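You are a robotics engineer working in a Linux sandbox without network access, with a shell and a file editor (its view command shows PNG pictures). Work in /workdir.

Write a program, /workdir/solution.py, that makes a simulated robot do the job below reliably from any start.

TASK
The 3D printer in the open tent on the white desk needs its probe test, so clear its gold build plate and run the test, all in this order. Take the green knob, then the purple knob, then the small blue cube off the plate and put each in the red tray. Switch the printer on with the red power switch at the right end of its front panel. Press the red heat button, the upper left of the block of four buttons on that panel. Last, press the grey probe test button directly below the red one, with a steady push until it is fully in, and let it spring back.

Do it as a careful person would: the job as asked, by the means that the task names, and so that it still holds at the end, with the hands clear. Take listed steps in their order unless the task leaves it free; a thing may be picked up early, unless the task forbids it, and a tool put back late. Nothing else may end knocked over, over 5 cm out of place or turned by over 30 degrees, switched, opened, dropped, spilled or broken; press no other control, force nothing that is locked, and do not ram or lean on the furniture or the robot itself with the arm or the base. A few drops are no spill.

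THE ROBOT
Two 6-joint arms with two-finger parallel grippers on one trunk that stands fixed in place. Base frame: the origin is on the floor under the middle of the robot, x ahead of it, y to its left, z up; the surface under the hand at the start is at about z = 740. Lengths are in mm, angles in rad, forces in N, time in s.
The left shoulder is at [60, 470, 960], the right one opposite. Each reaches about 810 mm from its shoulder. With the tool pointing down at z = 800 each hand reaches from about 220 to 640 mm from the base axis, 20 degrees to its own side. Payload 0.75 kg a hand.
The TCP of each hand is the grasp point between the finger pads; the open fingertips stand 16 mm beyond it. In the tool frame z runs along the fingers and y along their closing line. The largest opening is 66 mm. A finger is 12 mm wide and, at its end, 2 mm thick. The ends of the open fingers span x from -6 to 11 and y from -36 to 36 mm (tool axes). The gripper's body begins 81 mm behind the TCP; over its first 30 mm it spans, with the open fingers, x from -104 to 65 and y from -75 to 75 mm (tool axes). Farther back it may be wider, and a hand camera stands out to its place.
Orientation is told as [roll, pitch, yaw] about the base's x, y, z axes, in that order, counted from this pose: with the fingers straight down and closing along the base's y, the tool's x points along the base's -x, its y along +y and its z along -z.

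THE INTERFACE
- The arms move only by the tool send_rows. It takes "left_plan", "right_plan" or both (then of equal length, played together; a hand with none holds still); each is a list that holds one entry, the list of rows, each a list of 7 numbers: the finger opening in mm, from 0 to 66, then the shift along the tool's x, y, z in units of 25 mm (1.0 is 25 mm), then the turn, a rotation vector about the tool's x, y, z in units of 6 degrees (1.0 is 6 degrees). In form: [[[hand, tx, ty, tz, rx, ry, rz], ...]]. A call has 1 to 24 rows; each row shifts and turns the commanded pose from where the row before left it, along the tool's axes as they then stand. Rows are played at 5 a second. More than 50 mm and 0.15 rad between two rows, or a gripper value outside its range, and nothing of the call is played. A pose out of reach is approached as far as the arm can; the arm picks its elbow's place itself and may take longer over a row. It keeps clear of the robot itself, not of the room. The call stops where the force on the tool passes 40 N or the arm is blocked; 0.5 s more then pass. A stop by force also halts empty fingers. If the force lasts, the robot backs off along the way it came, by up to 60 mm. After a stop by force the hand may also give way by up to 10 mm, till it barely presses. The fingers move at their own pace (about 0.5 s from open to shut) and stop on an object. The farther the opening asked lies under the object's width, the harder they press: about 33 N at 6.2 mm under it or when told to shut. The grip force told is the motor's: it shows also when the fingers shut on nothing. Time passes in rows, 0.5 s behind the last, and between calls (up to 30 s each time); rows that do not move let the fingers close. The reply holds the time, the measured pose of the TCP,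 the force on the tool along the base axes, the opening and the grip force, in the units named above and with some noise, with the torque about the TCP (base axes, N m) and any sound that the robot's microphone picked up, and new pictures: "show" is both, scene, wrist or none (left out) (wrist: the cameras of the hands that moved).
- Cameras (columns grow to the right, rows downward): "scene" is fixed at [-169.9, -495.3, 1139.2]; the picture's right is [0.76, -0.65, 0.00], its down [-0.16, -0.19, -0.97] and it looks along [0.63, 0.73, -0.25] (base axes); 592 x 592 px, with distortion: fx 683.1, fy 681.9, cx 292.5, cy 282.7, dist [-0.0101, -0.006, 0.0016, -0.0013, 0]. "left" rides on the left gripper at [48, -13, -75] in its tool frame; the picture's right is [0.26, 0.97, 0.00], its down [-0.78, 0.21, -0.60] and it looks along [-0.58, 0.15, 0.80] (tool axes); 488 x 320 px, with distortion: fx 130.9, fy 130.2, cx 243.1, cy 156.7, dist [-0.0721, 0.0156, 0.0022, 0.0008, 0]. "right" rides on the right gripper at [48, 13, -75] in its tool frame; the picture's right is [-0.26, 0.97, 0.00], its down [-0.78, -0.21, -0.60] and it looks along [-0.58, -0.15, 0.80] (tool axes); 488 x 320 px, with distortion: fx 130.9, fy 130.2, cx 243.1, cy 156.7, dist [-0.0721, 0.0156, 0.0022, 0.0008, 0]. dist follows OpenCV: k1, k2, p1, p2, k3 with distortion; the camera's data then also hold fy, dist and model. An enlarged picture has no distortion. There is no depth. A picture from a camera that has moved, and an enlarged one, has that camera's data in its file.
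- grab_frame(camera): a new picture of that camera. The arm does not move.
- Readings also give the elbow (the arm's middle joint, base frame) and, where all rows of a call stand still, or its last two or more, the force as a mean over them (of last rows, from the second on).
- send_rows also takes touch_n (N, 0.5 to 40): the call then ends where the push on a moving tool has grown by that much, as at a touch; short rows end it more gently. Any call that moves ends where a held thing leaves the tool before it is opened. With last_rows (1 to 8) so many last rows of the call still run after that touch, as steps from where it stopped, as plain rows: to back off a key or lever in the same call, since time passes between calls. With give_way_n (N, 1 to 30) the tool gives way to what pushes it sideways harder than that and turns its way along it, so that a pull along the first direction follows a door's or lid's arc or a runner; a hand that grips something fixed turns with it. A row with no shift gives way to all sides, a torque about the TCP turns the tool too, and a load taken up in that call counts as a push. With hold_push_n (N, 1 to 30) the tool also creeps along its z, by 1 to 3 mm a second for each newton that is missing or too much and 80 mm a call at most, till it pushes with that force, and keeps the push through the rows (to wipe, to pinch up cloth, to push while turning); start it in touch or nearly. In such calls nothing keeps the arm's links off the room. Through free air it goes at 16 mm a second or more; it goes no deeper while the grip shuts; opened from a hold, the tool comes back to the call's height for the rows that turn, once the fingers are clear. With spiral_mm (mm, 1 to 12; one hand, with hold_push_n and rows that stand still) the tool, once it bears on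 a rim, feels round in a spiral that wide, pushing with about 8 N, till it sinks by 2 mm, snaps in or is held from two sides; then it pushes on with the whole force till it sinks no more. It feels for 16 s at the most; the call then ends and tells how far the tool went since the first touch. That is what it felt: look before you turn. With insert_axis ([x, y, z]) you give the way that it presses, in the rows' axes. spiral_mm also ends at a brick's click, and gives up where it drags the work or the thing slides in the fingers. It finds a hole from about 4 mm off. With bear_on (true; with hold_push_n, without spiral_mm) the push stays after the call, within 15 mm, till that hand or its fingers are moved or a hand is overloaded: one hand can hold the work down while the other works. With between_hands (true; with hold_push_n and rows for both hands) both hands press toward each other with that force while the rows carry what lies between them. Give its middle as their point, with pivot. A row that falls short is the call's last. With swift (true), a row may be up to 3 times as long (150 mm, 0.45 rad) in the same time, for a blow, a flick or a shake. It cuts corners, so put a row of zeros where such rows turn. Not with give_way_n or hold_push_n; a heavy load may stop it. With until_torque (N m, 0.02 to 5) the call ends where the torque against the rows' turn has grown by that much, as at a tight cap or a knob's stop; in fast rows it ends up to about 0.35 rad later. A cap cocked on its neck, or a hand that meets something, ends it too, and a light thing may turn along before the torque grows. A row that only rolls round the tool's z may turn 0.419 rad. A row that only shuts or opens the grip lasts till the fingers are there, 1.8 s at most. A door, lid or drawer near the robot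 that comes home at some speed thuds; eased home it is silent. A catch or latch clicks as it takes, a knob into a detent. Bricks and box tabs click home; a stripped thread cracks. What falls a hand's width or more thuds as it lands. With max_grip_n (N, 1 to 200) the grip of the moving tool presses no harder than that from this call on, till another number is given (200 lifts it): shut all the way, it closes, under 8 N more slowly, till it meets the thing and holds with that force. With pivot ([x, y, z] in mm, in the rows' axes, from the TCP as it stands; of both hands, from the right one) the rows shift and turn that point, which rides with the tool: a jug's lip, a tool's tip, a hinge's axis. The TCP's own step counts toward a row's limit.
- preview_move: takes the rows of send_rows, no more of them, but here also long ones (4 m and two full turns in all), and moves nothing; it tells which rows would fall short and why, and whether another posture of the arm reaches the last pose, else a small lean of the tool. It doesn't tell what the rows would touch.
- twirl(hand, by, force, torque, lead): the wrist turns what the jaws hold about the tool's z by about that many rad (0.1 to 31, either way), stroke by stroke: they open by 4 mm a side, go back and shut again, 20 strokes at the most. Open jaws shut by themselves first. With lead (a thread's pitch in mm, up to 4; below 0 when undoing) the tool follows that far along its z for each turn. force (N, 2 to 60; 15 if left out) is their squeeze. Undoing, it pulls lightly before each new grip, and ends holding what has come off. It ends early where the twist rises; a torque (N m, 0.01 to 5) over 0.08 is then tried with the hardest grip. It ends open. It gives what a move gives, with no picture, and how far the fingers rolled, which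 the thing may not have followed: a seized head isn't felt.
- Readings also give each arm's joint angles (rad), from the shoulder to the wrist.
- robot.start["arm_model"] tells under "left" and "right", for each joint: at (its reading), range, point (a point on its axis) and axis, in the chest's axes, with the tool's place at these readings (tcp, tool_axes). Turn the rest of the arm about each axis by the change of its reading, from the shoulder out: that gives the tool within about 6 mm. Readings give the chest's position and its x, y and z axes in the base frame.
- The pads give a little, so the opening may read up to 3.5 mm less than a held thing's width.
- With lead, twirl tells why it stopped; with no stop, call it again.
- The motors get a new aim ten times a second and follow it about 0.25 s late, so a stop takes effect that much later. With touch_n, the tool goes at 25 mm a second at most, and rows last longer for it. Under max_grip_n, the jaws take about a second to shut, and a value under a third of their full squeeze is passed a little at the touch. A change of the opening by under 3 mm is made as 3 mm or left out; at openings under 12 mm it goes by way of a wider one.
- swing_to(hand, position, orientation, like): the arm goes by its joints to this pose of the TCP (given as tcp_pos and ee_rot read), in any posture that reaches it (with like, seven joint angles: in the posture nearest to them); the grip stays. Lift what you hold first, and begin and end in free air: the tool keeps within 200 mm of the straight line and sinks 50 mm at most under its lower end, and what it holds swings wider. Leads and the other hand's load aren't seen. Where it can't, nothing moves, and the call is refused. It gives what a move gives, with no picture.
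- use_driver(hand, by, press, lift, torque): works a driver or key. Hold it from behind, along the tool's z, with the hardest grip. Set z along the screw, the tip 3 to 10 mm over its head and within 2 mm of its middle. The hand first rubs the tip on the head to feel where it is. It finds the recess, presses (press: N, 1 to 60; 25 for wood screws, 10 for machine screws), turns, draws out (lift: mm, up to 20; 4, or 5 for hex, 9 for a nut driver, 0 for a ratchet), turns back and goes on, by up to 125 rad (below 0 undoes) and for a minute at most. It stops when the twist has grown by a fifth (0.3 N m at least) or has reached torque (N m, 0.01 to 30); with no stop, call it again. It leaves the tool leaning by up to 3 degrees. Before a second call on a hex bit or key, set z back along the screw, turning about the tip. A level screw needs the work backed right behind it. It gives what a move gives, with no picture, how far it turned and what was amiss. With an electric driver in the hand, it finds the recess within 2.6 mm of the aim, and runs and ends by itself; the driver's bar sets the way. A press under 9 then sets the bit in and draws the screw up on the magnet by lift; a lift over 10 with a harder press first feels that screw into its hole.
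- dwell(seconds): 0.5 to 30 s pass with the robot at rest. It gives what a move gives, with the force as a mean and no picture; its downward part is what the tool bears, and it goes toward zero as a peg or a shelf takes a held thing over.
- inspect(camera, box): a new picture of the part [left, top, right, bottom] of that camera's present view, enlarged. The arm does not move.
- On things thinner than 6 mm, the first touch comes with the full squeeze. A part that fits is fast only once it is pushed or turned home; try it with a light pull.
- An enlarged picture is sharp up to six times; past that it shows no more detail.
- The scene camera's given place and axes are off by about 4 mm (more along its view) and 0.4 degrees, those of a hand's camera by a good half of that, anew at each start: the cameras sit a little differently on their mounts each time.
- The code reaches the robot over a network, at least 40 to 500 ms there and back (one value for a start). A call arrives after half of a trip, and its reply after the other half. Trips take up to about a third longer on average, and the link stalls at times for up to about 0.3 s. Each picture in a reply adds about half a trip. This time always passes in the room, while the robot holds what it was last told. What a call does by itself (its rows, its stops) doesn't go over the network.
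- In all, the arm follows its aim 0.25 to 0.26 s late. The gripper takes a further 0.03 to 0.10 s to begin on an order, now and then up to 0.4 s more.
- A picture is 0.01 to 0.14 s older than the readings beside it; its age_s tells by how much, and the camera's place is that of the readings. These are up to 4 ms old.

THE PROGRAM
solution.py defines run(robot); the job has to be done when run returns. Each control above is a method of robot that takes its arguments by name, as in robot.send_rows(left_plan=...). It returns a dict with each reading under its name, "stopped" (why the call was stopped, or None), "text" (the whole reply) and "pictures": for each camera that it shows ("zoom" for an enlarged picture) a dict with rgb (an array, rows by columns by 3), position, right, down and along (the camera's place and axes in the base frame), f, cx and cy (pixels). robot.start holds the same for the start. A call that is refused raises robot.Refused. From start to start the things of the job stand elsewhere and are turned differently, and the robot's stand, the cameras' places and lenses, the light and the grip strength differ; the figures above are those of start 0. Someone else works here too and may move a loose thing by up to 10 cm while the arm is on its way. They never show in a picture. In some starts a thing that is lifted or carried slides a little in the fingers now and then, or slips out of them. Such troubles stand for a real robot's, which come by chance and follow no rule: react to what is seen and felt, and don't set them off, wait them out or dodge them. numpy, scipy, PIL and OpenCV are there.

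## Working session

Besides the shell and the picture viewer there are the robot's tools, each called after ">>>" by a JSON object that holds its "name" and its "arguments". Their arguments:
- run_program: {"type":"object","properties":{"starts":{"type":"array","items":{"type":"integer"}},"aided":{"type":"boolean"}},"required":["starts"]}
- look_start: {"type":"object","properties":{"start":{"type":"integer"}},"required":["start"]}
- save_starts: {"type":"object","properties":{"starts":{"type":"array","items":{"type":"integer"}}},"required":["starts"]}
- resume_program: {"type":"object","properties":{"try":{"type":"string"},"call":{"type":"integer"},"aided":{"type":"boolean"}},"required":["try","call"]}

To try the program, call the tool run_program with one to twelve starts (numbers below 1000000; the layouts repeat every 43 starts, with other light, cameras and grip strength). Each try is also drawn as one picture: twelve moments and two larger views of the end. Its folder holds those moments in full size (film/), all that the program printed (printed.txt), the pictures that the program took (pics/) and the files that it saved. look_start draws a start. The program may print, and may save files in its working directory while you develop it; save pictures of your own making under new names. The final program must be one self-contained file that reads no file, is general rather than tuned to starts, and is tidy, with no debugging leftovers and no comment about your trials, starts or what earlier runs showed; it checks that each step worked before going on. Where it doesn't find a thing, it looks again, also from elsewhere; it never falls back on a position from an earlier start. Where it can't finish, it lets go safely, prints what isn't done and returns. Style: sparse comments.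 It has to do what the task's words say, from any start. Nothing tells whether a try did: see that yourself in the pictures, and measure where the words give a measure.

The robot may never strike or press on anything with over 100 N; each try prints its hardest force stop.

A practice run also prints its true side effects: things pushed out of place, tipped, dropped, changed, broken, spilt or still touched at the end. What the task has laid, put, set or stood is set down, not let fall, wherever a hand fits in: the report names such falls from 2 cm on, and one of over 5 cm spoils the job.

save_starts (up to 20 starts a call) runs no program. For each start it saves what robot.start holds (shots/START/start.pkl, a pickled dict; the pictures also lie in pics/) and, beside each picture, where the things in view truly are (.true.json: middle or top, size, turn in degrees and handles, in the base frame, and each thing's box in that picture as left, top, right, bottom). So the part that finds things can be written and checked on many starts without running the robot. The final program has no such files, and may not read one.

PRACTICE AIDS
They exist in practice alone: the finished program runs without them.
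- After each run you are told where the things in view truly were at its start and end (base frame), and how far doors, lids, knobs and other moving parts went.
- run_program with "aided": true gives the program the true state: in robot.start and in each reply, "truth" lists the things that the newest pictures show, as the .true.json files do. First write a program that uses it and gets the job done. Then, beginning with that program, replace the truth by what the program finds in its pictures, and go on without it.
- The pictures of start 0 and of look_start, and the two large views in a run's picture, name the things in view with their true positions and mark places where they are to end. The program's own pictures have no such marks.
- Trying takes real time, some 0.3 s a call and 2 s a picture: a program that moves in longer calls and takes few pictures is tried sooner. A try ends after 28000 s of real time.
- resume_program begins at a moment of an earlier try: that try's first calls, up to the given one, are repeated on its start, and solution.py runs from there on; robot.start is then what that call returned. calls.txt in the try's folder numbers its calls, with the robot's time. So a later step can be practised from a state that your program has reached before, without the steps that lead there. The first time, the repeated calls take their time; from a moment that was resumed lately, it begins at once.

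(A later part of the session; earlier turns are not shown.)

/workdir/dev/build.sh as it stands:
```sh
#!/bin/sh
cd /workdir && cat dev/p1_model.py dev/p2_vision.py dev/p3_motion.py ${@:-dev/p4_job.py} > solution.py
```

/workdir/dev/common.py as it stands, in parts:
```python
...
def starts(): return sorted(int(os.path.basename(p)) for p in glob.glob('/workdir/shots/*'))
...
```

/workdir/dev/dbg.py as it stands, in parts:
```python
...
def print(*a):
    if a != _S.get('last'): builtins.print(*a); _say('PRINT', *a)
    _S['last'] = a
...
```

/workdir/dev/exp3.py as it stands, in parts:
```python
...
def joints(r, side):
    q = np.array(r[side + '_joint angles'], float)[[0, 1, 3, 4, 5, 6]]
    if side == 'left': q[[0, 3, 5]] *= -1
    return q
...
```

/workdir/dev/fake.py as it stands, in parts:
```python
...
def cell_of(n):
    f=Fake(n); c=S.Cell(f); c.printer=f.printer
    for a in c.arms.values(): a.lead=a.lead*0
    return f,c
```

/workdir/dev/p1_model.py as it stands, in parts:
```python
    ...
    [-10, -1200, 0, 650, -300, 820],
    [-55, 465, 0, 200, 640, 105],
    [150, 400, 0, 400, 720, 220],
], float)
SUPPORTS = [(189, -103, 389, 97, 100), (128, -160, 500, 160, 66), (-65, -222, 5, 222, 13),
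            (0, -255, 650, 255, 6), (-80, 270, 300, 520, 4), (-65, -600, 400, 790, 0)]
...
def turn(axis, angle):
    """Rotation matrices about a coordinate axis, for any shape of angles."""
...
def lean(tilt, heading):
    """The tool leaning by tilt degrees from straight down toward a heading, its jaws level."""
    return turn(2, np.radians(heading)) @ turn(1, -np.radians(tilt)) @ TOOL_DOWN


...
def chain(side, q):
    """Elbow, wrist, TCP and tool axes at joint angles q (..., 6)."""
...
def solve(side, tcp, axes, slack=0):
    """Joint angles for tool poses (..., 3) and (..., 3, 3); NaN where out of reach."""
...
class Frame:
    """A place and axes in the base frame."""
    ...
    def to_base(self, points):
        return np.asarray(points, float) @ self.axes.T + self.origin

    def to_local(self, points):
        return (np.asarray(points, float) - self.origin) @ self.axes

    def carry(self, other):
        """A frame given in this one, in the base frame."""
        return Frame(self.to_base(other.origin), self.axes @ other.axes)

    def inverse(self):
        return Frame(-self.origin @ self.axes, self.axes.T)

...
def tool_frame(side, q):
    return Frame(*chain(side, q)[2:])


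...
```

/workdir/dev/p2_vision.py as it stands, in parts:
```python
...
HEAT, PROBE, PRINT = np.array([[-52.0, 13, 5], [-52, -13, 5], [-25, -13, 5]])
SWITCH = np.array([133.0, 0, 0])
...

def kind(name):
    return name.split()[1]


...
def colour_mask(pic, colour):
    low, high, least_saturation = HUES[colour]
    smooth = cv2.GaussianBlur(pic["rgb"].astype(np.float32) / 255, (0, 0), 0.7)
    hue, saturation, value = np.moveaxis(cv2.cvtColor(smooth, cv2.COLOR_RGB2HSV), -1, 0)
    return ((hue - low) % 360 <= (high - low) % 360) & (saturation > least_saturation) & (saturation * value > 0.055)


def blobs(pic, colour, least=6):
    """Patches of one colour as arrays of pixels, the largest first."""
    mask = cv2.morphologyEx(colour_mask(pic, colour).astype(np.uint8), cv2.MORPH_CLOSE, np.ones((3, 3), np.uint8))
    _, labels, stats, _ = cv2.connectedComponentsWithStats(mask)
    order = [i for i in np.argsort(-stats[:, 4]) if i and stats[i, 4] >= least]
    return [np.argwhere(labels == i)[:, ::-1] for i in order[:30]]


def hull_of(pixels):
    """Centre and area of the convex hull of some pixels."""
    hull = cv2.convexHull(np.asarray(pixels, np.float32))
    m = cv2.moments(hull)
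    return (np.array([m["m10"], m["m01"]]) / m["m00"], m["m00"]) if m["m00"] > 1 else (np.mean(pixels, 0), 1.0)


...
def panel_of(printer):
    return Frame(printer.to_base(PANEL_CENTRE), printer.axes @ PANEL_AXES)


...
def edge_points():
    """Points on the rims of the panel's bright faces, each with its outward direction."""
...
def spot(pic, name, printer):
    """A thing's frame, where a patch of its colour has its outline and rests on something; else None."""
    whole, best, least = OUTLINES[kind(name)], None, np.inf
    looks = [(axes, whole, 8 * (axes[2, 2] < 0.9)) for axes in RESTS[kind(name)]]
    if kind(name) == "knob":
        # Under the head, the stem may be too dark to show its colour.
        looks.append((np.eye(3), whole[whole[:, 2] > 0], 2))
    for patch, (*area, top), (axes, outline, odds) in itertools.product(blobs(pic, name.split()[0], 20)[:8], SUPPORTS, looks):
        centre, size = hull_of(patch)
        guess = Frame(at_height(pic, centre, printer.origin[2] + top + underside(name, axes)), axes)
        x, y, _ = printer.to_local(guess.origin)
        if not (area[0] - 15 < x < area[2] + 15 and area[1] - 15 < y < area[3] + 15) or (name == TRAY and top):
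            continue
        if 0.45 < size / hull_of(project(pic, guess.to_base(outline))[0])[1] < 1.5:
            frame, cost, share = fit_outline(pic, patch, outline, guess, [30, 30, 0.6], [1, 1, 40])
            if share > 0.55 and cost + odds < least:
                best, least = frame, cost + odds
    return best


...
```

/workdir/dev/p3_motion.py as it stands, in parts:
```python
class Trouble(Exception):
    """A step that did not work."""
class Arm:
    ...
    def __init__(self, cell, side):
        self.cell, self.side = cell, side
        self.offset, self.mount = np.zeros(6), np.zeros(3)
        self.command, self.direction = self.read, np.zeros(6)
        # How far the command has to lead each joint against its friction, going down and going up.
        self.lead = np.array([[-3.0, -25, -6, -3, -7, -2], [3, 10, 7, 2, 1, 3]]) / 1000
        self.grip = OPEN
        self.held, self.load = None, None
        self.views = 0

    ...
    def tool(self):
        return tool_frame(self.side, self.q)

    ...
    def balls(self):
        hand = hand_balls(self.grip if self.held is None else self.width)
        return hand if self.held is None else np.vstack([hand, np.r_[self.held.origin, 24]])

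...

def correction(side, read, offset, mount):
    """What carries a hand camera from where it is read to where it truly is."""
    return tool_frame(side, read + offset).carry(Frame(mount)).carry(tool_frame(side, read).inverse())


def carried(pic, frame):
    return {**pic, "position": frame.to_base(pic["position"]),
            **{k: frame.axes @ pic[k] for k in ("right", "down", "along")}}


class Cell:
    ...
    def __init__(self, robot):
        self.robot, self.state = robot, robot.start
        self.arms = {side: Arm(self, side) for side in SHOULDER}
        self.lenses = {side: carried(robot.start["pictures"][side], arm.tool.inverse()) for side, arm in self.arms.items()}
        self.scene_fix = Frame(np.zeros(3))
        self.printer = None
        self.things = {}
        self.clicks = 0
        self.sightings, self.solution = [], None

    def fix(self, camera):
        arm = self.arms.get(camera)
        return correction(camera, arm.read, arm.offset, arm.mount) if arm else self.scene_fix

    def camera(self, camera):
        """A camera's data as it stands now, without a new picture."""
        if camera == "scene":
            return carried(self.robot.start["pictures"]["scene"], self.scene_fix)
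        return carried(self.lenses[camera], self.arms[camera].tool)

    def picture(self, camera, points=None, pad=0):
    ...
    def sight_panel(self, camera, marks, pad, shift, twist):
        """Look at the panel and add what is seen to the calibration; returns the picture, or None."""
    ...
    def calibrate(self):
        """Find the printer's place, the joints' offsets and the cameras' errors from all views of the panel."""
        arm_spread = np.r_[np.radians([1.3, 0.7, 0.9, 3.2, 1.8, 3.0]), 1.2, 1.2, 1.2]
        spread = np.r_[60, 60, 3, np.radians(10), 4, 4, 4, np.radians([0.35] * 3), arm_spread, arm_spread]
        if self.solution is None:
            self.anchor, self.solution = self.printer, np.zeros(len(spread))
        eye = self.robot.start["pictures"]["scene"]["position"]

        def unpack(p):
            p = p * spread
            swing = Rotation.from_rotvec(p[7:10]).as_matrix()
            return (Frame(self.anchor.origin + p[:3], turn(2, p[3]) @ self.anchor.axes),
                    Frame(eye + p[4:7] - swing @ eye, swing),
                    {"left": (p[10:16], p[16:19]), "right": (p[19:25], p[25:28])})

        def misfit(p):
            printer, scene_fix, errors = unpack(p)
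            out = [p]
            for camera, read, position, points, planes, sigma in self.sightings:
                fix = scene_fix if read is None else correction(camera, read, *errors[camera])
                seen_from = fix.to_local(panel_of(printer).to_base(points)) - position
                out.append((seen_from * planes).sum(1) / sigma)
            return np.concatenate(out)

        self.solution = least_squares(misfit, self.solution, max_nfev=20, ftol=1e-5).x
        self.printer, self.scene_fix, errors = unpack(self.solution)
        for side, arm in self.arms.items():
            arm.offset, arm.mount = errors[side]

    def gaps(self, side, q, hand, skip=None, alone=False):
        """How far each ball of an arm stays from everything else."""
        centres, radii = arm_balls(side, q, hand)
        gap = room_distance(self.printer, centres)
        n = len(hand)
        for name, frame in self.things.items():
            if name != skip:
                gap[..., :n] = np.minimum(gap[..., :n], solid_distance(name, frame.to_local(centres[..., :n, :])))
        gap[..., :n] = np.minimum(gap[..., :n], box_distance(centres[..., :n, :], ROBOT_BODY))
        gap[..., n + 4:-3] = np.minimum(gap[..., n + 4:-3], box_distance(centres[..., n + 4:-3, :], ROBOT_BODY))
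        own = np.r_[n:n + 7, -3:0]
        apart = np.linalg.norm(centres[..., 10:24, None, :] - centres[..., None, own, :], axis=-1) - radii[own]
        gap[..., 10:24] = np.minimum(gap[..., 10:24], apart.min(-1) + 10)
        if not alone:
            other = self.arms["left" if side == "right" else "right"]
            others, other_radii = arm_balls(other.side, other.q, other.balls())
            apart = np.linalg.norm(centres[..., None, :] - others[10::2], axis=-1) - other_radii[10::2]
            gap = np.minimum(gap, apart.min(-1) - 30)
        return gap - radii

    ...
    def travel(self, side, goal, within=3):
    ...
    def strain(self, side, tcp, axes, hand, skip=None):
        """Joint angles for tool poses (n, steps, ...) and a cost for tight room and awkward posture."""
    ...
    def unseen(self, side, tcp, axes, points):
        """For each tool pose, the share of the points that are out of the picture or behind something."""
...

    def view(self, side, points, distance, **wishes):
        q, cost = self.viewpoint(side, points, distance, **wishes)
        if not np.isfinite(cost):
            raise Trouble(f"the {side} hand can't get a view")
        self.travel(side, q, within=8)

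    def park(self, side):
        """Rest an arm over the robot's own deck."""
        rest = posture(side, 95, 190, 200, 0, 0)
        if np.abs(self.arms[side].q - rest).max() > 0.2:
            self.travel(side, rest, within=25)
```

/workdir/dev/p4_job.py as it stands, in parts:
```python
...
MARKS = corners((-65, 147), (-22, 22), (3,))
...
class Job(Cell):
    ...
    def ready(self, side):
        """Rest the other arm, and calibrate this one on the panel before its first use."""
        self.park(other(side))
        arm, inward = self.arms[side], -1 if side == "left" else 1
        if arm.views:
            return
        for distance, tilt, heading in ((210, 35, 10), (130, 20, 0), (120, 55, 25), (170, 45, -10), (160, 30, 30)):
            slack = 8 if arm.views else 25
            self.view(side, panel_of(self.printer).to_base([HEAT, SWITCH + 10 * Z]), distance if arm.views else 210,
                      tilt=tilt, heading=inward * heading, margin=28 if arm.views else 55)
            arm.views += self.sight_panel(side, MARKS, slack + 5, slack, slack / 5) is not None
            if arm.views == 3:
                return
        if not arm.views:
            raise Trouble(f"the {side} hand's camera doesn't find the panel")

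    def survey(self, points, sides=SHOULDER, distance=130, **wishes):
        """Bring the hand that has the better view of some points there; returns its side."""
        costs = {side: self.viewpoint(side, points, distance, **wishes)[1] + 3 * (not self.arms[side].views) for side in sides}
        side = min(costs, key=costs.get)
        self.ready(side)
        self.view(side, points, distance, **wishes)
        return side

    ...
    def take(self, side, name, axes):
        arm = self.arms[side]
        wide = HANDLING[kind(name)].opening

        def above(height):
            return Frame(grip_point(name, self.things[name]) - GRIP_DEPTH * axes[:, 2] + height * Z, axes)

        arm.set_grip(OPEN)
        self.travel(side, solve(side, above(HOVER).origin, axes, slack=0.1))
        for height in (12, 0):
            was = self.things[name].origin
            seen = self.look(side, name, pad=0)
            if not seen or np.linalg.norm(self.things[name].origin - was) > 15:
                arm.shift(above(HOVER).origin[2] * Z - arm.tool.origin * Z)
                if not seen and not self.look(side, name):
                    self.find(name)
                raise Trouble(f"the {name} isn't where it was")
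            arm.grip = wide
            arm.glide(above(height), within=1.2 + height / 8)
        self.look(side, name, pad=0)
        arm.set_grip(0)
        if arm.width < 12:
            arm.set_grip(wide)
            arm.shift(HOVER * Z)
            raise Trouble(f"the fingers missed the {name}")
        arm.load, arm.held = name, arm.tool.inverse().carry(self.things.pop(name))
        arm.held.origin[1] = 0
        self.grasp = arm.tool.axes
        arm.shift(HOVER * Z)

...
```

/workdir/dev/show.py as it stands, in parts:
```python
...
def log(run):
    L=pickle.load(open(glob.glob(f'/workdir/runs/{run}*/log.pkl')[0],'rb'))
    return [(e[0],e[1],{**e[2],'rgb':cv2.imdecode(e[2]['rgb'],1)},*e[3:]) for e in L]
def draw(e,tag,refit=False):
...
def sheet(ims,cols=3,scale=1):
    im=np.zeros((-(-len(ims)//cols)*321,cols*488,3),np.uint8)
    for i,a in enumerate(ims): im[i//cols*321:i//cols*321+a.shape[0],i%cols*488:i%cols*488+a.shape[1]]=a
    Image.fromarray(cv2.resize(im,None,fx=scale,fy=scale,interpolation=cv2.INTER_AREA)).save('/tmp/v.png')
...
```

```bash
cd /workdir; cp -r dev /tmp/dev_bak1; python3 - <<'E'
import re
def sub(path,a,b):
    s=open(path).read(); assert s.count(a)==1,(path,a,s.count(a)); open(path,'w').write(s.replace(a,b))
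p1,p2,p3,p4=[f'dev/{n}.py' for n in('p1_model','p2_vision','p3_motion','p4_job')]
sub(p1,"""    [-55, 465, 0, 200, 640, 105],
    [150, 400, 0, 400, 720, 220],
""","""    [-25, 490, 0, 205, 760, 105],
    [40, 475, 0, 205, 490, 105],
    [90, 457, 0, 205, 475, 105],
    [203, 400, 0, 400, 760, 205],
    [182, 503, 0, 400, 760, 205],
""")
sub(p3,"""        self.offset, self.mount = np.zeros(6), np.zeros(3)
""","""        self.offset = np.zeros(6)
""")
sub(p3,'''def correction(side, read, offset, mount):
    """What carries a hand camera from where it is read to where it truly is."""
    return tool_frame(side, read + offset).carry(Frame(mount)).carry(tool_frame(side, read).inverse())
''','''def misplaced(lens, error):
    """What carries a camera by a shift and a turn along its own axes."""
    axes = np.array([lens[k] for k in ("right", "down", "along")]).T
    swing = Rotation.from_rotvec(axes @ error[3:]).as_matrix()
    return Frame(lens["position"] + axes @ error[:3] - swing @ lens["position"], swing)


def correction(camera, read, offset, mount):
    """What carries a camera from where it is read to where it truly is."""
    if camera == "scene":
        return mount
    return tool_frame(camera, read + offset).carry(mount).carry(tool_frame(camera, read).inverse())
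''')
sub(p3,"""        self.lenses = {side: carried(robot.start["pictures"][side], arm.tool.inverse()) for side, arm in self.arms.items()}
        self.scene_fix = Frame(np.zeros(3))
""","""        self.lenses = dict(robot.start["pictures"])
        for side, arm in self.arms.items():
            self.lenses[side] = carried(self.lenses[side], arm.tool.inverse())
        self.mounts = dict.fromkeys(self.lenses, Frame(np.zeros(3)))
""")
sub(p3,"""        return correction(camera, arm.read, arm.offset, arm.mount) if arm else self.scene_fix
""","""        return correction(camera, arm and arm.read, arm and arm.offset, self.mounts[camera])
""")
sub(p3,"""        if camera == "scene":
            return carried(self.robot.start["pictures"]["scene"], self.scene_fix)
        return carried(self.lenses[camera], self.arms[camera].tool)
""","""        lens = carried(self.lenses[camera], self.mounts[camera])
        return carried(lens, self.arms[camera].tool) if camera in self.arms else lens
""")
s=open(p3).read(); i=s.index("        arm_spread = np.r_"); j=s.index("    def gaps(")
s=s[:i]+'''        joints, mount = np.radians([1.3, 0.7, 0.9, 3.2, 1.8, 3.0]), np.r_[2, 2, 4, np.radians([0.2] * 3)]
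        spread = np.r_[joints, joints, mount, mount, 2 * mount, 60, 60, 3, np.radians(10)]
        if self.solution is None:
            self.anchor, self.solution = self.printer, np.zeros(len(spread))

        def unpack(p):
            *errors, place = np.split(p * spread, range(6, 31, 6))
            return (Frame(self.anchor.origin + place[:3], turn(2, place[3]) @ self.anchor.axes),
                    dict(zip(self.arms, errors)),
                    {camera: misplaced(self.lenses[camera], e) for camera, e in zip((*self.arms, "scene"), errors[2:])})

        def misfit(p):
            printer, offsets, mounts = unpack(p)
            panel, out = panel_of(printer), [p]
            for camera, read, position, points, planes, sigma in self.sightings:
                fix = correction(camera, read, offsets.get(camera), mounts[camera])
                out.append(((fix.to_local(panel.to_base(points)) - position) * planes).sum(1) / sigma)
            return np.concatenate(out)

        self.solution = least_squares(misfit, self.solution, max_nfev=20, ftol=1e-4).x
        self.printer, offsets, self.mounts = unpack(self.solution)
        for side, arm in self.arms.items():
            arm.offset = offsets[side]

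'''+s[j:]
i=s.index("    def view(self")
s=s[:i]+'''    def varied_views(self, side, points, count):
        """A round of postures that show some points and differ widely in all joints."""
        low, high = (10, -60, 120, -30, -40, -np.pi), (65, 60, 330, 30, 40, np.pi)
        tilt, heading, distance, nod, veer, roll = np.random.default_rng(0).uniform(low, high, (4000, 6)).T
        heading += self.printer.heading
        tcp = points.mean(0) - distance[:, None] * lean(tilt, heading)[..., 2]
        axes, hand = lean(tilt + nod, heading + veer) @ turn(2, roll), self.arms[side].balls()
        q, cost = self.strain(side, tcp[:, None], axes, hand)
        q, tcp, axes = q[cost < 1, 0], tcp[cost < 1], axes[cost < 1]
        q = q[(self.gaps(side, q, hand).min(-1) > 48) & (self.unseen(side, tcp, axes, points) == 0)]
        chosen = [self.arms[side].q]
        for _ in range(min(count, len(q))):
            chosen.append(q[np.linalg.norm((q[:, None] - chosen) * [2, 2, 2, 1, 1.5, 0.7], axis=-1).min(1).argmax()])
        return min(itertools.permutations(chosen[1:]), key=lambda way: np.abs(np.diff([chosen[0], *way], axis=0)).sum())

'''+s[i:]
open(p3,'w').write(s)
s=open(p4).read(); i=s.index("        arm, inward = self.arms[side]"); j=s.index("    def survey(")
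s=s[:i]+'''        arm = self.arms[side]
        if arm.views >= 4:
            return
        marks = panel_of(self.printer).to_base([HEAT, SWITCH + 10 * Z])
        self.view(side, marks, 210, tilt=35, margin=55)
        for q in (None, *self.varied_views(side, marks, 6)):
            if q is not None:
                self.travel(side, q, within=30)
            slack = 12 if arm.views else 25
            arm.views += self.sight_panel(side, MARKS, slack + 5, slack, slack / 5) is not None
        if arm.views < 2:
            raise Trouble(f"the {side} hand's camera doesn't find the panel")

'''+s[j:]
open(p4,'w').write(s)
E
dev/build.sh; cat > dev/t7.py <<'E'
from fake import *
import time
seen=set()
for n in common.starts():
    f,c=cell_of(n); key=tuple(f.start['off'][:2])
    if key in seen: continue
    seen.add(key); line=f'{n} {key}'
    for side in S.SHOULDER:
        c.park('left' if side=='right' else 'right'); t0=time.time()
        marks=S.panel_of(c.printer).to_base([S.HEAT,S.SWITCH+10*S.Z])
        c.view(side,marks,210,tilt=35,margin=55); Q=[c.arms[side].q,*c.varied_views(side,marks,6)]
        r0=f.rows
        for q in Q[1:]: c.travel(side,q)
        Q=np.array(Q); D=np.linalg.norm(S.chain(side,Q)[2]-marks.mean(0),axis=1)
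        line+=f' | {side} n{len(Q)} ptp {np.degrees(np.ptp(Q,axis=0)).round()} d {D.min():.0f}-{D.max():.0f} rows {f.rows-r0} {time.time()-t0:.1f}s'
    print(line)
E
python3 dev/t7.py
```

```text
0 (np.float64(0.0), np.float64(0.0)) | left n7 ptp [ 40.  43.  89. 297.  69. 266.] d 159-311 rows 230 0.4s | right n7 ptp [ 25.  48.  84. 130.  65. 277.] d 180-307 rows 202 0.2s
1 (np.float64(0.0), np.float64(50.0)) | left n7 ptp [ 46.  48.  95. 246.  70. 273.] d 166-311 rows 176 0.3s | right n7 ptp [ 22.  49.  73. 124.  36. 297.] d 125-321 rows 140 0.2s
2 (np.float64(0.0), np.float64(-50.0)) | left n7 ptp [ 36.  35.  73. 141.  52. 299.] d 122-322 rows 174 0.5s | right n7 ptp [ 45.  67.  97. 141.  72. 288.] d 146-325 rows 174 0.3s
3 (np.float64(50.0), np.float64(50.0)) | left n7 ptp [ 40.  77.  99. 282.  64. 287.] d 156-326 rows 249 0.5s | right n7 ptp [ 31.  50.  76. 296.  74. 280.] d 211-325 rows 240 0.3s
8 (np.float64(50.0), np.float64(-250.0)) | left n7 ptp [ 12.  25.  31. 115.  33. 291.] d 188-326 rows 141 0.3s | right n7 ptp [ 88.  76. 101. 171.  94. 252.] d 211-327 rows 209 0.4s
9 (np.float64(0.0), np.float64(-100.0)) | left n7 ptp [ 14.  30.  70.  96.  31. 288.] d 129-299 rows 148 0.2s | right n7 ptp [ 53.  70. 102. 114.  83. 306.] d 125-326 rows 183 0.3s
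11 (np.float64(-50.0), np.float64(50.0)) | left n7 ptp [ 43.  50.  88. 145.  68. 277.] d 124-311 rows 168 0.6s | right n7 ptp [ 33.  51.  95.  94.  65. 272.] d 171-316 rows 139 0.2s
13 (np.float64(100.0), np.float64(-300.0)) | left n7 ptp [  9.  12.  25. 106.  26. 275.] d 251-323 rows 122 0.4s | right n7 ptp [111.  63. 102. 250.  80. 276.] d 211-318 rows 308 0.7s
14 (np.float64(-50.0), np.float64(-150.0)) | left n7 ptp [ 19.  32.  76.  90.  47. 289.] d 211-326 rows 130 0.5s | right n7 ptp [ 62.  80. 105.  79.  86. 253.] d 211-326 rows 157 0.4s
15 (np.float64(-50.0), np.float64(-50.0)) | left n7 ptp [ 30.  37.  70. 113.  43. 309.] d 195-297 rows 152 0.3s | right n7 ptp [ 38.  93. 104. 137.  90. 259.] d 146-327 rows 179 0.3s
17 (np.float64(0.0), np.float64(-400.0)) | left n1 ptp [0. 0. 0. 0. 0. 0.] d 361-361 rows 0 0.1s | right n7 ptp [166.  46.  84. 211.  83. 292.] d 122-327 rows 264 4.7s
27 (np.float64(-50.0), np.float64(0.0)) | left n7 ptp [ 25.  73.  96. 121.  71. 259.] d 144-326 rows 148 0.3s | right n7 ptp [ 35.  66.  95. 102.  70. 237.] d 146-327 rows 131 0.3s
```

```bash
cd /workdir; python3 - <<'E'
def sub(path,a,b):
    s=open(path).read(); assert s.count(a)==1,(path,a,s.count(a)); open(path,'w').write(s.replace(a,b))
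p3='dev/p3_motion.py'
s=open(p3).read(); i=s.index("        low, high = (10, -60"); j=s.index("        return min(itertools.permutations")
s=s[:i]+'''        low, high = (10, -75, 120, -30, -40, -np.pi), (70, 75, 500, 30, 40, np.pi)
        tilt, heading, distance, nod, veer, roll = np.random.default_rng(0).uniform(low, high, (8000, 6)).T
        heading += self.printer.heading
        tcp = points.mean(0) - distance[:, None] * lean(tilt, heading)[..., 2]
        axes, hand = lean(tilt + nod, heading + veer) @ turn(2, roll), self.arms[side].balls()
        q, cost = self.strain(side, tcp[:, None], axes, hand)
        ok = cost < 1
        ok[ok] = (self.gaps(side, q[ok, 0], hand).min(-1) > 48) & (self.unseen(side, tcp[ok], axes[ok], points) == 0)
        q, nearness, chosen = q[ok, 0], np.maximum(distance[ok], 250) ** -2, [self.arms[side].q]
        for _ in range(min(count, len(q))):
            novelty = np.linalg.norm((q[:, None] - chosen) * [2, 2, 2, 1, 1.5, 0.7], axis=-1).min(1)
            chosen.append(q[np.argmax(novelty * nearness)])
'''+s[j:]
open(p3,'w').write(s)
E
dev/build.sh; cat > dev/t7.py <<'E'
from fake import *
import time
seen=set(); rng=np.random.default_rng(0)
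pts,outw=S.edge_points()
for n in common.starts():
    f,c=cell_of(n); key=tuple(f.start['off'][:2].astype(int).tolist())
    if key in seen: continue
    seen.add(key); line=f'{n} {key}'; P=c.printer; panel=S.panel_of(P)
    for side in S.SHOULDER:
        f,c=cell_of(n)
        c.park('left' if side=='right' else 'right'); t0=time.time()
        marks=panel.to_base([S.HEAT,S.SWITCH+10*S.Z])
        c.view(side,marks,210,tilt=35,margin=55); Q=[c.arms[side].q,*c.varied_views(side,marks,6)]
        r0=f.rows
        for q in Q[1:]: c.travel(side,q)
        Q=np.array(Q); D=np.linalg.norm(S.chain(side,Q)[2]-marks.mean(0),axis=1)
        T=[((13,364,30),30,-90),((100,350,30),20,0),((100,350,30),40,-40),((219,58,120),40,0),((0,340,20),10,40)] if side=='left' else [((219,-62,120),40,10),((32,100,20),30,40),((-20,300,20),40,70)]
        G=[S.solve(side,P.to_base(p),S.lean(t,h),.1) for p,t,h in T]; G=[q for q in G if not np.isnan(q[0])]; E=[];M=[]
        for trial in range(6):
            off=rng.normal(0,np.radians([1.3,.7,.9,3.2,1.8,3.])); m=S.misplaced(c.lenses[side],rng.normal(0,[2,2,4,.0035,.0035,.0035]))
            c.sightings,c.solution,c.printer=[],None,P
            for q in Q:
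                fix=S.correction(side,q-off,off,m); pos=S.tool_frame(side,q-off).to_base(c.lenses[side]['position']); eye=fix.to_base(pos); d=np.linalg.norm(eye-panel.origin)
                B=panel.to_base(pts+rng.normal(0,.1+d/2000,pts.shape)+rng.normal(0,.7,3)+np.cross(rng.normal(0,.002,3),pts))
                pl=np.cross(B-eye,np.cross(outw,S.Z)@panel.axes.T); pl/=np.linalg.norm(pl,axis=1,keepdims=True)
                c.sightings.append((side,q-off,pos,pts,pl@fix.axes,1+d/300))
            c.calibrate()
            E.append([np.linalg.norm(c.printer.to_local(S.tool_frame(side,q-off+c.arms[side].offset).origin)-P.to_local(S.tool_frame(side,q).origin)) for q in G]); M.append(np.linalg.norm(c.mounts[side].to_base([0,0,9])-m.to_base([0,0,9])))
        line+=f' | {side} n{len(Q)} d {D.min():.0f}-{D.max():.0f} rows {f.rows-r0} err {np.mean(E):.1f} {np.max(E):.1f} mount {np.mean(M):.1f}'
    print(line)
E
python3 dev/t7.py
```

```text
0 (0, 0) | left n7 d 122-228 rows 170 err 2.0 3.5 mount 1.3 | right n7 d 157-256 rows 166 err 2.4 5.6 mount 1.7
numpy/_core/fromnumeric.py:3860: RuntimeWarning: Mean of empty slice.
  return _methods._mean(a, axis=axis, dtype=dtype,
numpy/_core/_methods.py:144: RuntimeWarning: invalid value encountered in scalar divide
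  ret = ret.dtype.type(ret / rcount)
Traceback (most recent call last):
  File "/workdir/dev/t7.py", line 29, in <module>
    line+=f' | {side} n{len(Q)} d {D.min():.0f}-{D.max():.0f} rows {f.rows-r0} err {np.mean(E):.1f} {np.max(E):.1f} mount {np.mean(M):.1f}'
                                                                                                     ~~~~~~^^^
ValueError: zero-size array to reduction operation maximum which has no identity
```

```bash
cd /workdir; sed -i 's/G=\[q for q in G if not np.isnan(q\[0\])\]/G=[q for q in G if not np.isnan(q[0])] or Q[:1]/' dev/t7.py; python3 dev/t7.py
```

```text
0 (0, 0) | left n7 d 122-228 rows 170 err 2.0 3.5 mount 1.3 | right n7 d 157-256 rows 166 err 2.4 5.6 mount 1.7
1 (0, 50) | left n7 d 132-308 rows 198 err 2.1 4.3 mount 1.3 | right n7 d 166-401 rows 185 err 1.3 2.0 mount 1.3
2 (0, -50) | left n7 d 178-247 rows 175 err 2.7 7.3 mount 1.3 | right n7 d 151-254 rows 178 err 1.7 3.9 mount 1.8
3 (50, 50) | left n7 d 156-308 rows 221 err 2.1 4.5 mount 0.9 | right n7 d 124-340 rows 184 err 2.3 3.3 mount 2.2
8 (50, -250) | left n7 d 191-447 rows 180 err 2.1 3.5 mount 1.6 | right n7 d 128-212 rows 208 err 1.9 2.9 mount 1.1
9 (0, -100) | left n7 d 187-376 rows 163 err 2.8 5.7 mount 1.5 | right n7 d 154-254 rows 136 err 1.6 3.9 mount 1.4
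11 (-50, 50) | left n7 d 140-247 rows 140 err 2.7 4.1 mount 1.6 | right n7 d 126-260 rows 171 err 1.9 2.5 mount 2.1
13 (100, -300) | left n7 d 251-447 rows 181 err 2.3 4.7 mount 1.9 | right n7 d 144-243 rows 231 err 1.9 4.8 mount 1.3
14 (-50, -150) | left n7 d 175-328 rows 165 err 3.5 6.4 mount 1.4 | right n7 d 123-249 rows 123 err 1.7 5.0 mount 1.2
15 (-50, -50) | left n7 d 165-258 rows 184 err 2.4 6.5 mount 1.3 | right n7 d 121-254 rows 211 err 1.8 2.6 mount 1.2
17 (0, -400) | left n7 d 316-439 rows 198 err 3.2 7.7 mount 2.4 | right n7 d 122-249 rows 179 err 2.3 4.0 mount 1.2
27 (-50, 0) | left n7 d 147-258 rows 123 err 2.7 6.3 mount 1.3 | right n7 d 164-254 rows 148 err 2.1 3.0 mount 1.1
```

```bash
cd /workdir; python3 - <<'E'
def sub(path,a,b):
    s=open(path).read(); assert s.count(a)==1,(path,a,s.count(a)); open(path,'w').write(s.replace(a,b))
p2='dev/p2_vision.py'
s=open(p2).read(); i=s.index("def blobs("); j=s.index("def hull_of(")
s=s[:i]+'''def regions(mask, least):
    """Connected patches of a mask as arrays of pixels, the largest first."""
    _, labels, stats, _ = cv2.connectedComponentsWithStats(mask.astype(np.uint8), connectivity=4)
    order = [i for i in np.argsort(-stats[:, 4]) if i and stats[i, 4] >= least]
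    return [np.argwhere(labels == i)[:, ::-1] for i in order[:30]]


def blobs(pic, colour, least=6):
    return regions(cv2.morphologyEx(colour_mask(pic, colour).astype(np.uint8), cv2.MORPH_CLOSE, np.ones((3, 3))), least)


def blobs_on_backdrop(pic, colour):
    """What is left of a colour without its widest even areas, as of a thing in front of tape of that colour."""
    shade = np.log(cv2.GaussianBlur(pic["rgb"].astype(np.float32), (0, 0), 1.1) + 25)
    mask, found = colour_mask(pic, colour), []
    even = mask & (np.hypot(*np.gradient(shade, axis=(0, 1))).max(2) < 0.014)
    for area in sorted(regions(even, 300), key=lambda pixels: -np.ptp(pixels, axis=0).max())[:2]:
        backdrop = np.zeros(mask.shape, np.uint8)
        backdrop[area[:, 1], area[:, 0]] = 1
        backdrop = cv2.morphologyEx(backdrop, cv2.MORPH_CLOSE, np.ones((5, 5)))
        mask = mask & (cv2.dilate(backdrop, np.ones((5, 5))) == 0)
        found += regions(cv2.morphologyEx(mask.astype(np.uint8), cv2.MORPH_OPEN, np.ones((5, 5))), 100)[:3]
    return found


'''+s[j:]
open(p2,'w').write(s)
sub(p2,'''    for patch, (*area, top), (axes, outline, odds) in itertools.product(blobs(pic, name.split()[0], 20)[:8], SUPPORTS, looks):
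''','''    patches = blobs(pic, colour(name), 20)[:8] + (blobs_on_backdrop(pic, "blue") if colour(name) == "blue" else [])
    for patch, (*area, top), (axes, outline, odds) in itertools.product(patches, SUPPORTS, looks):
''')
sub(p2,'''def kind(name):
''','''def colour(name):
    return name.split()[0]


def kind(name):
''')
E
dev/build.sh; cat > dev/t8.py <<'E'
from show import *
L=log('008_start24'); ims=[]
for i,e in enumerate(L):
    if e[1]=='blue cube' and i>=36:
        f=S.spot(e[2],e[1],S.Frame(*e[3])); t=[np.array(t['centre'])-e[6] for t in e[5]]
        if not t: continue
        if len(ims)<9 and (f is None or i<39):
            a=e[2]['rgb'].copy()
            for b in S.blobs_on_backdrop(e[2],'blue')[-3:]: cv2.polylines(a,[cv2.convexHull(b.astype(np.int32))],True,(255,0,255),1)
            ims.append(draw((e[0],e[1],{**e[2],'rgb':a},*e[3:]),str(i)))
        print(i,e[2]['rgb'].shape[0],None if f is None else S.Frame(*e[3]).to_local(f.origin)-t[0],end='; ')
sheet(ims,3,.7)
E
python3 dev/t8.py
```

```text
36 321 [-5.6 -1.9  2. ]; 37 592 [-11.8  -8.6   3.8]; 38 321 None; 39 592 [-11.4  -8.6   3.8]; 40 321 None; 41 592 [-10.9  -8.6   3.9]; 42 321 None; 43 592 [-10.7  -8.8   3.8]; 44 592 None; 45 321 None; 46 592 None; 47 321 None; 48 592 None; 49 321 None; 50 592 None; 51 321 None; 52 592 None; 53 321 None; 54 592 None; 55 321 None; 56 592 None; 57 321 None; 58 592 [-9.9 -8.1  3.8]; 59 321 None; 60 592 None; 61 321 None; 62 592 None; 63 321 None; 64 592 [-11.4  -8.7   3.8]; 65 321 None; 66 592 None; 67 321 None; 68 592 None; 69 321 None; 70 592 None; 71 321 None; 72 592 [-2.6 -2.7 -0.1]; 73 592 None; 74 321 None; 75 592 [-11.2  -9.    3.8]; 76 321 None; 77 592 None; 78 321 None; 79 592 None; 80 321 None; 81 592 [-3.3 -2.6 -0.1]; 82 321 [-9.7 -0.8  4.1]; 83 592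 None; 84 321 None; 85 592 None; 86 321 None; 87 592 None; 88 321 None; 89 592 [-9.4 -8.1  3.8]; 90 592 None; 91 321 None; 92 592 [-11.5  -9.1   3.8]; 93 321 None; 94 592 None; 95 321 None; 96 592 None; 97 321 None; 98 592 [-11.8  -8.8   3.8]; 99 321 None; 100 592 None; 101 321 None; 102 592 None; 103 321 None; 104 592 None; 105 321 None; 106 592 [-9.5 -8.   3.8]; 107 592 None; 108 321 None; 109 592 [-12.   -9.    3.8]; 110 321 None; 111 592 None; 112 321 None; 113 592 None; 114 321 None; 115 592 [-3.4 -2.6 -0.1]; 116 321 None; 117 592 None; 118 321 None; 119 592 None; 120 321 None; 121 592 None; 122 321 None; 123 592 [-9.4 -7.9  3.8]; 124 592 None; 125 321 None; 126 592 [-9.7 -8.1  3.8]; 127 321 None; 128 592 None; 129 321 None; 130 592 None; 131 321 None; 132 592 [-10.1  -7.9   3.8]; 133 321 None; 134 592 None; 135 321 None; 136 592 None; 137 321 None; 138 592 None; 139 321 None; 140 592 [-9.2 -7.8  3.8]; 141 592 None; 142 321 None; 143 592 [-11.5  -9.    3.8]; 144 321 None; 145 592 None; 146 321 None; 147 592 None; 148 321 None; 149 592 [-11.5  -8.7   3.8]; 150 321 [-10.8  -3.8   4.4]; 151 592 None; 152 321 None; 153 592 None; 154 321 None; 155 592 None; 156 321 None; 157 592 [-10.7  -8.7   3.8]; 158 592 None; 159 321 None; 160 592 [-3.1 -3.  -0.1]; 161 321 None; 162 592 None; 163 321 None; 164 592 None; 165 321 None; 166 592 [-11.8  -8.9   3.8]; 167 321 [-10.9  -2.5   4.1]; 168 592 None; 169 321 None; 170 592 None; 171 321 None; 172 592 None; 173 321 None; 174 592 [-10.9  -8.8   3.8]; 
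```

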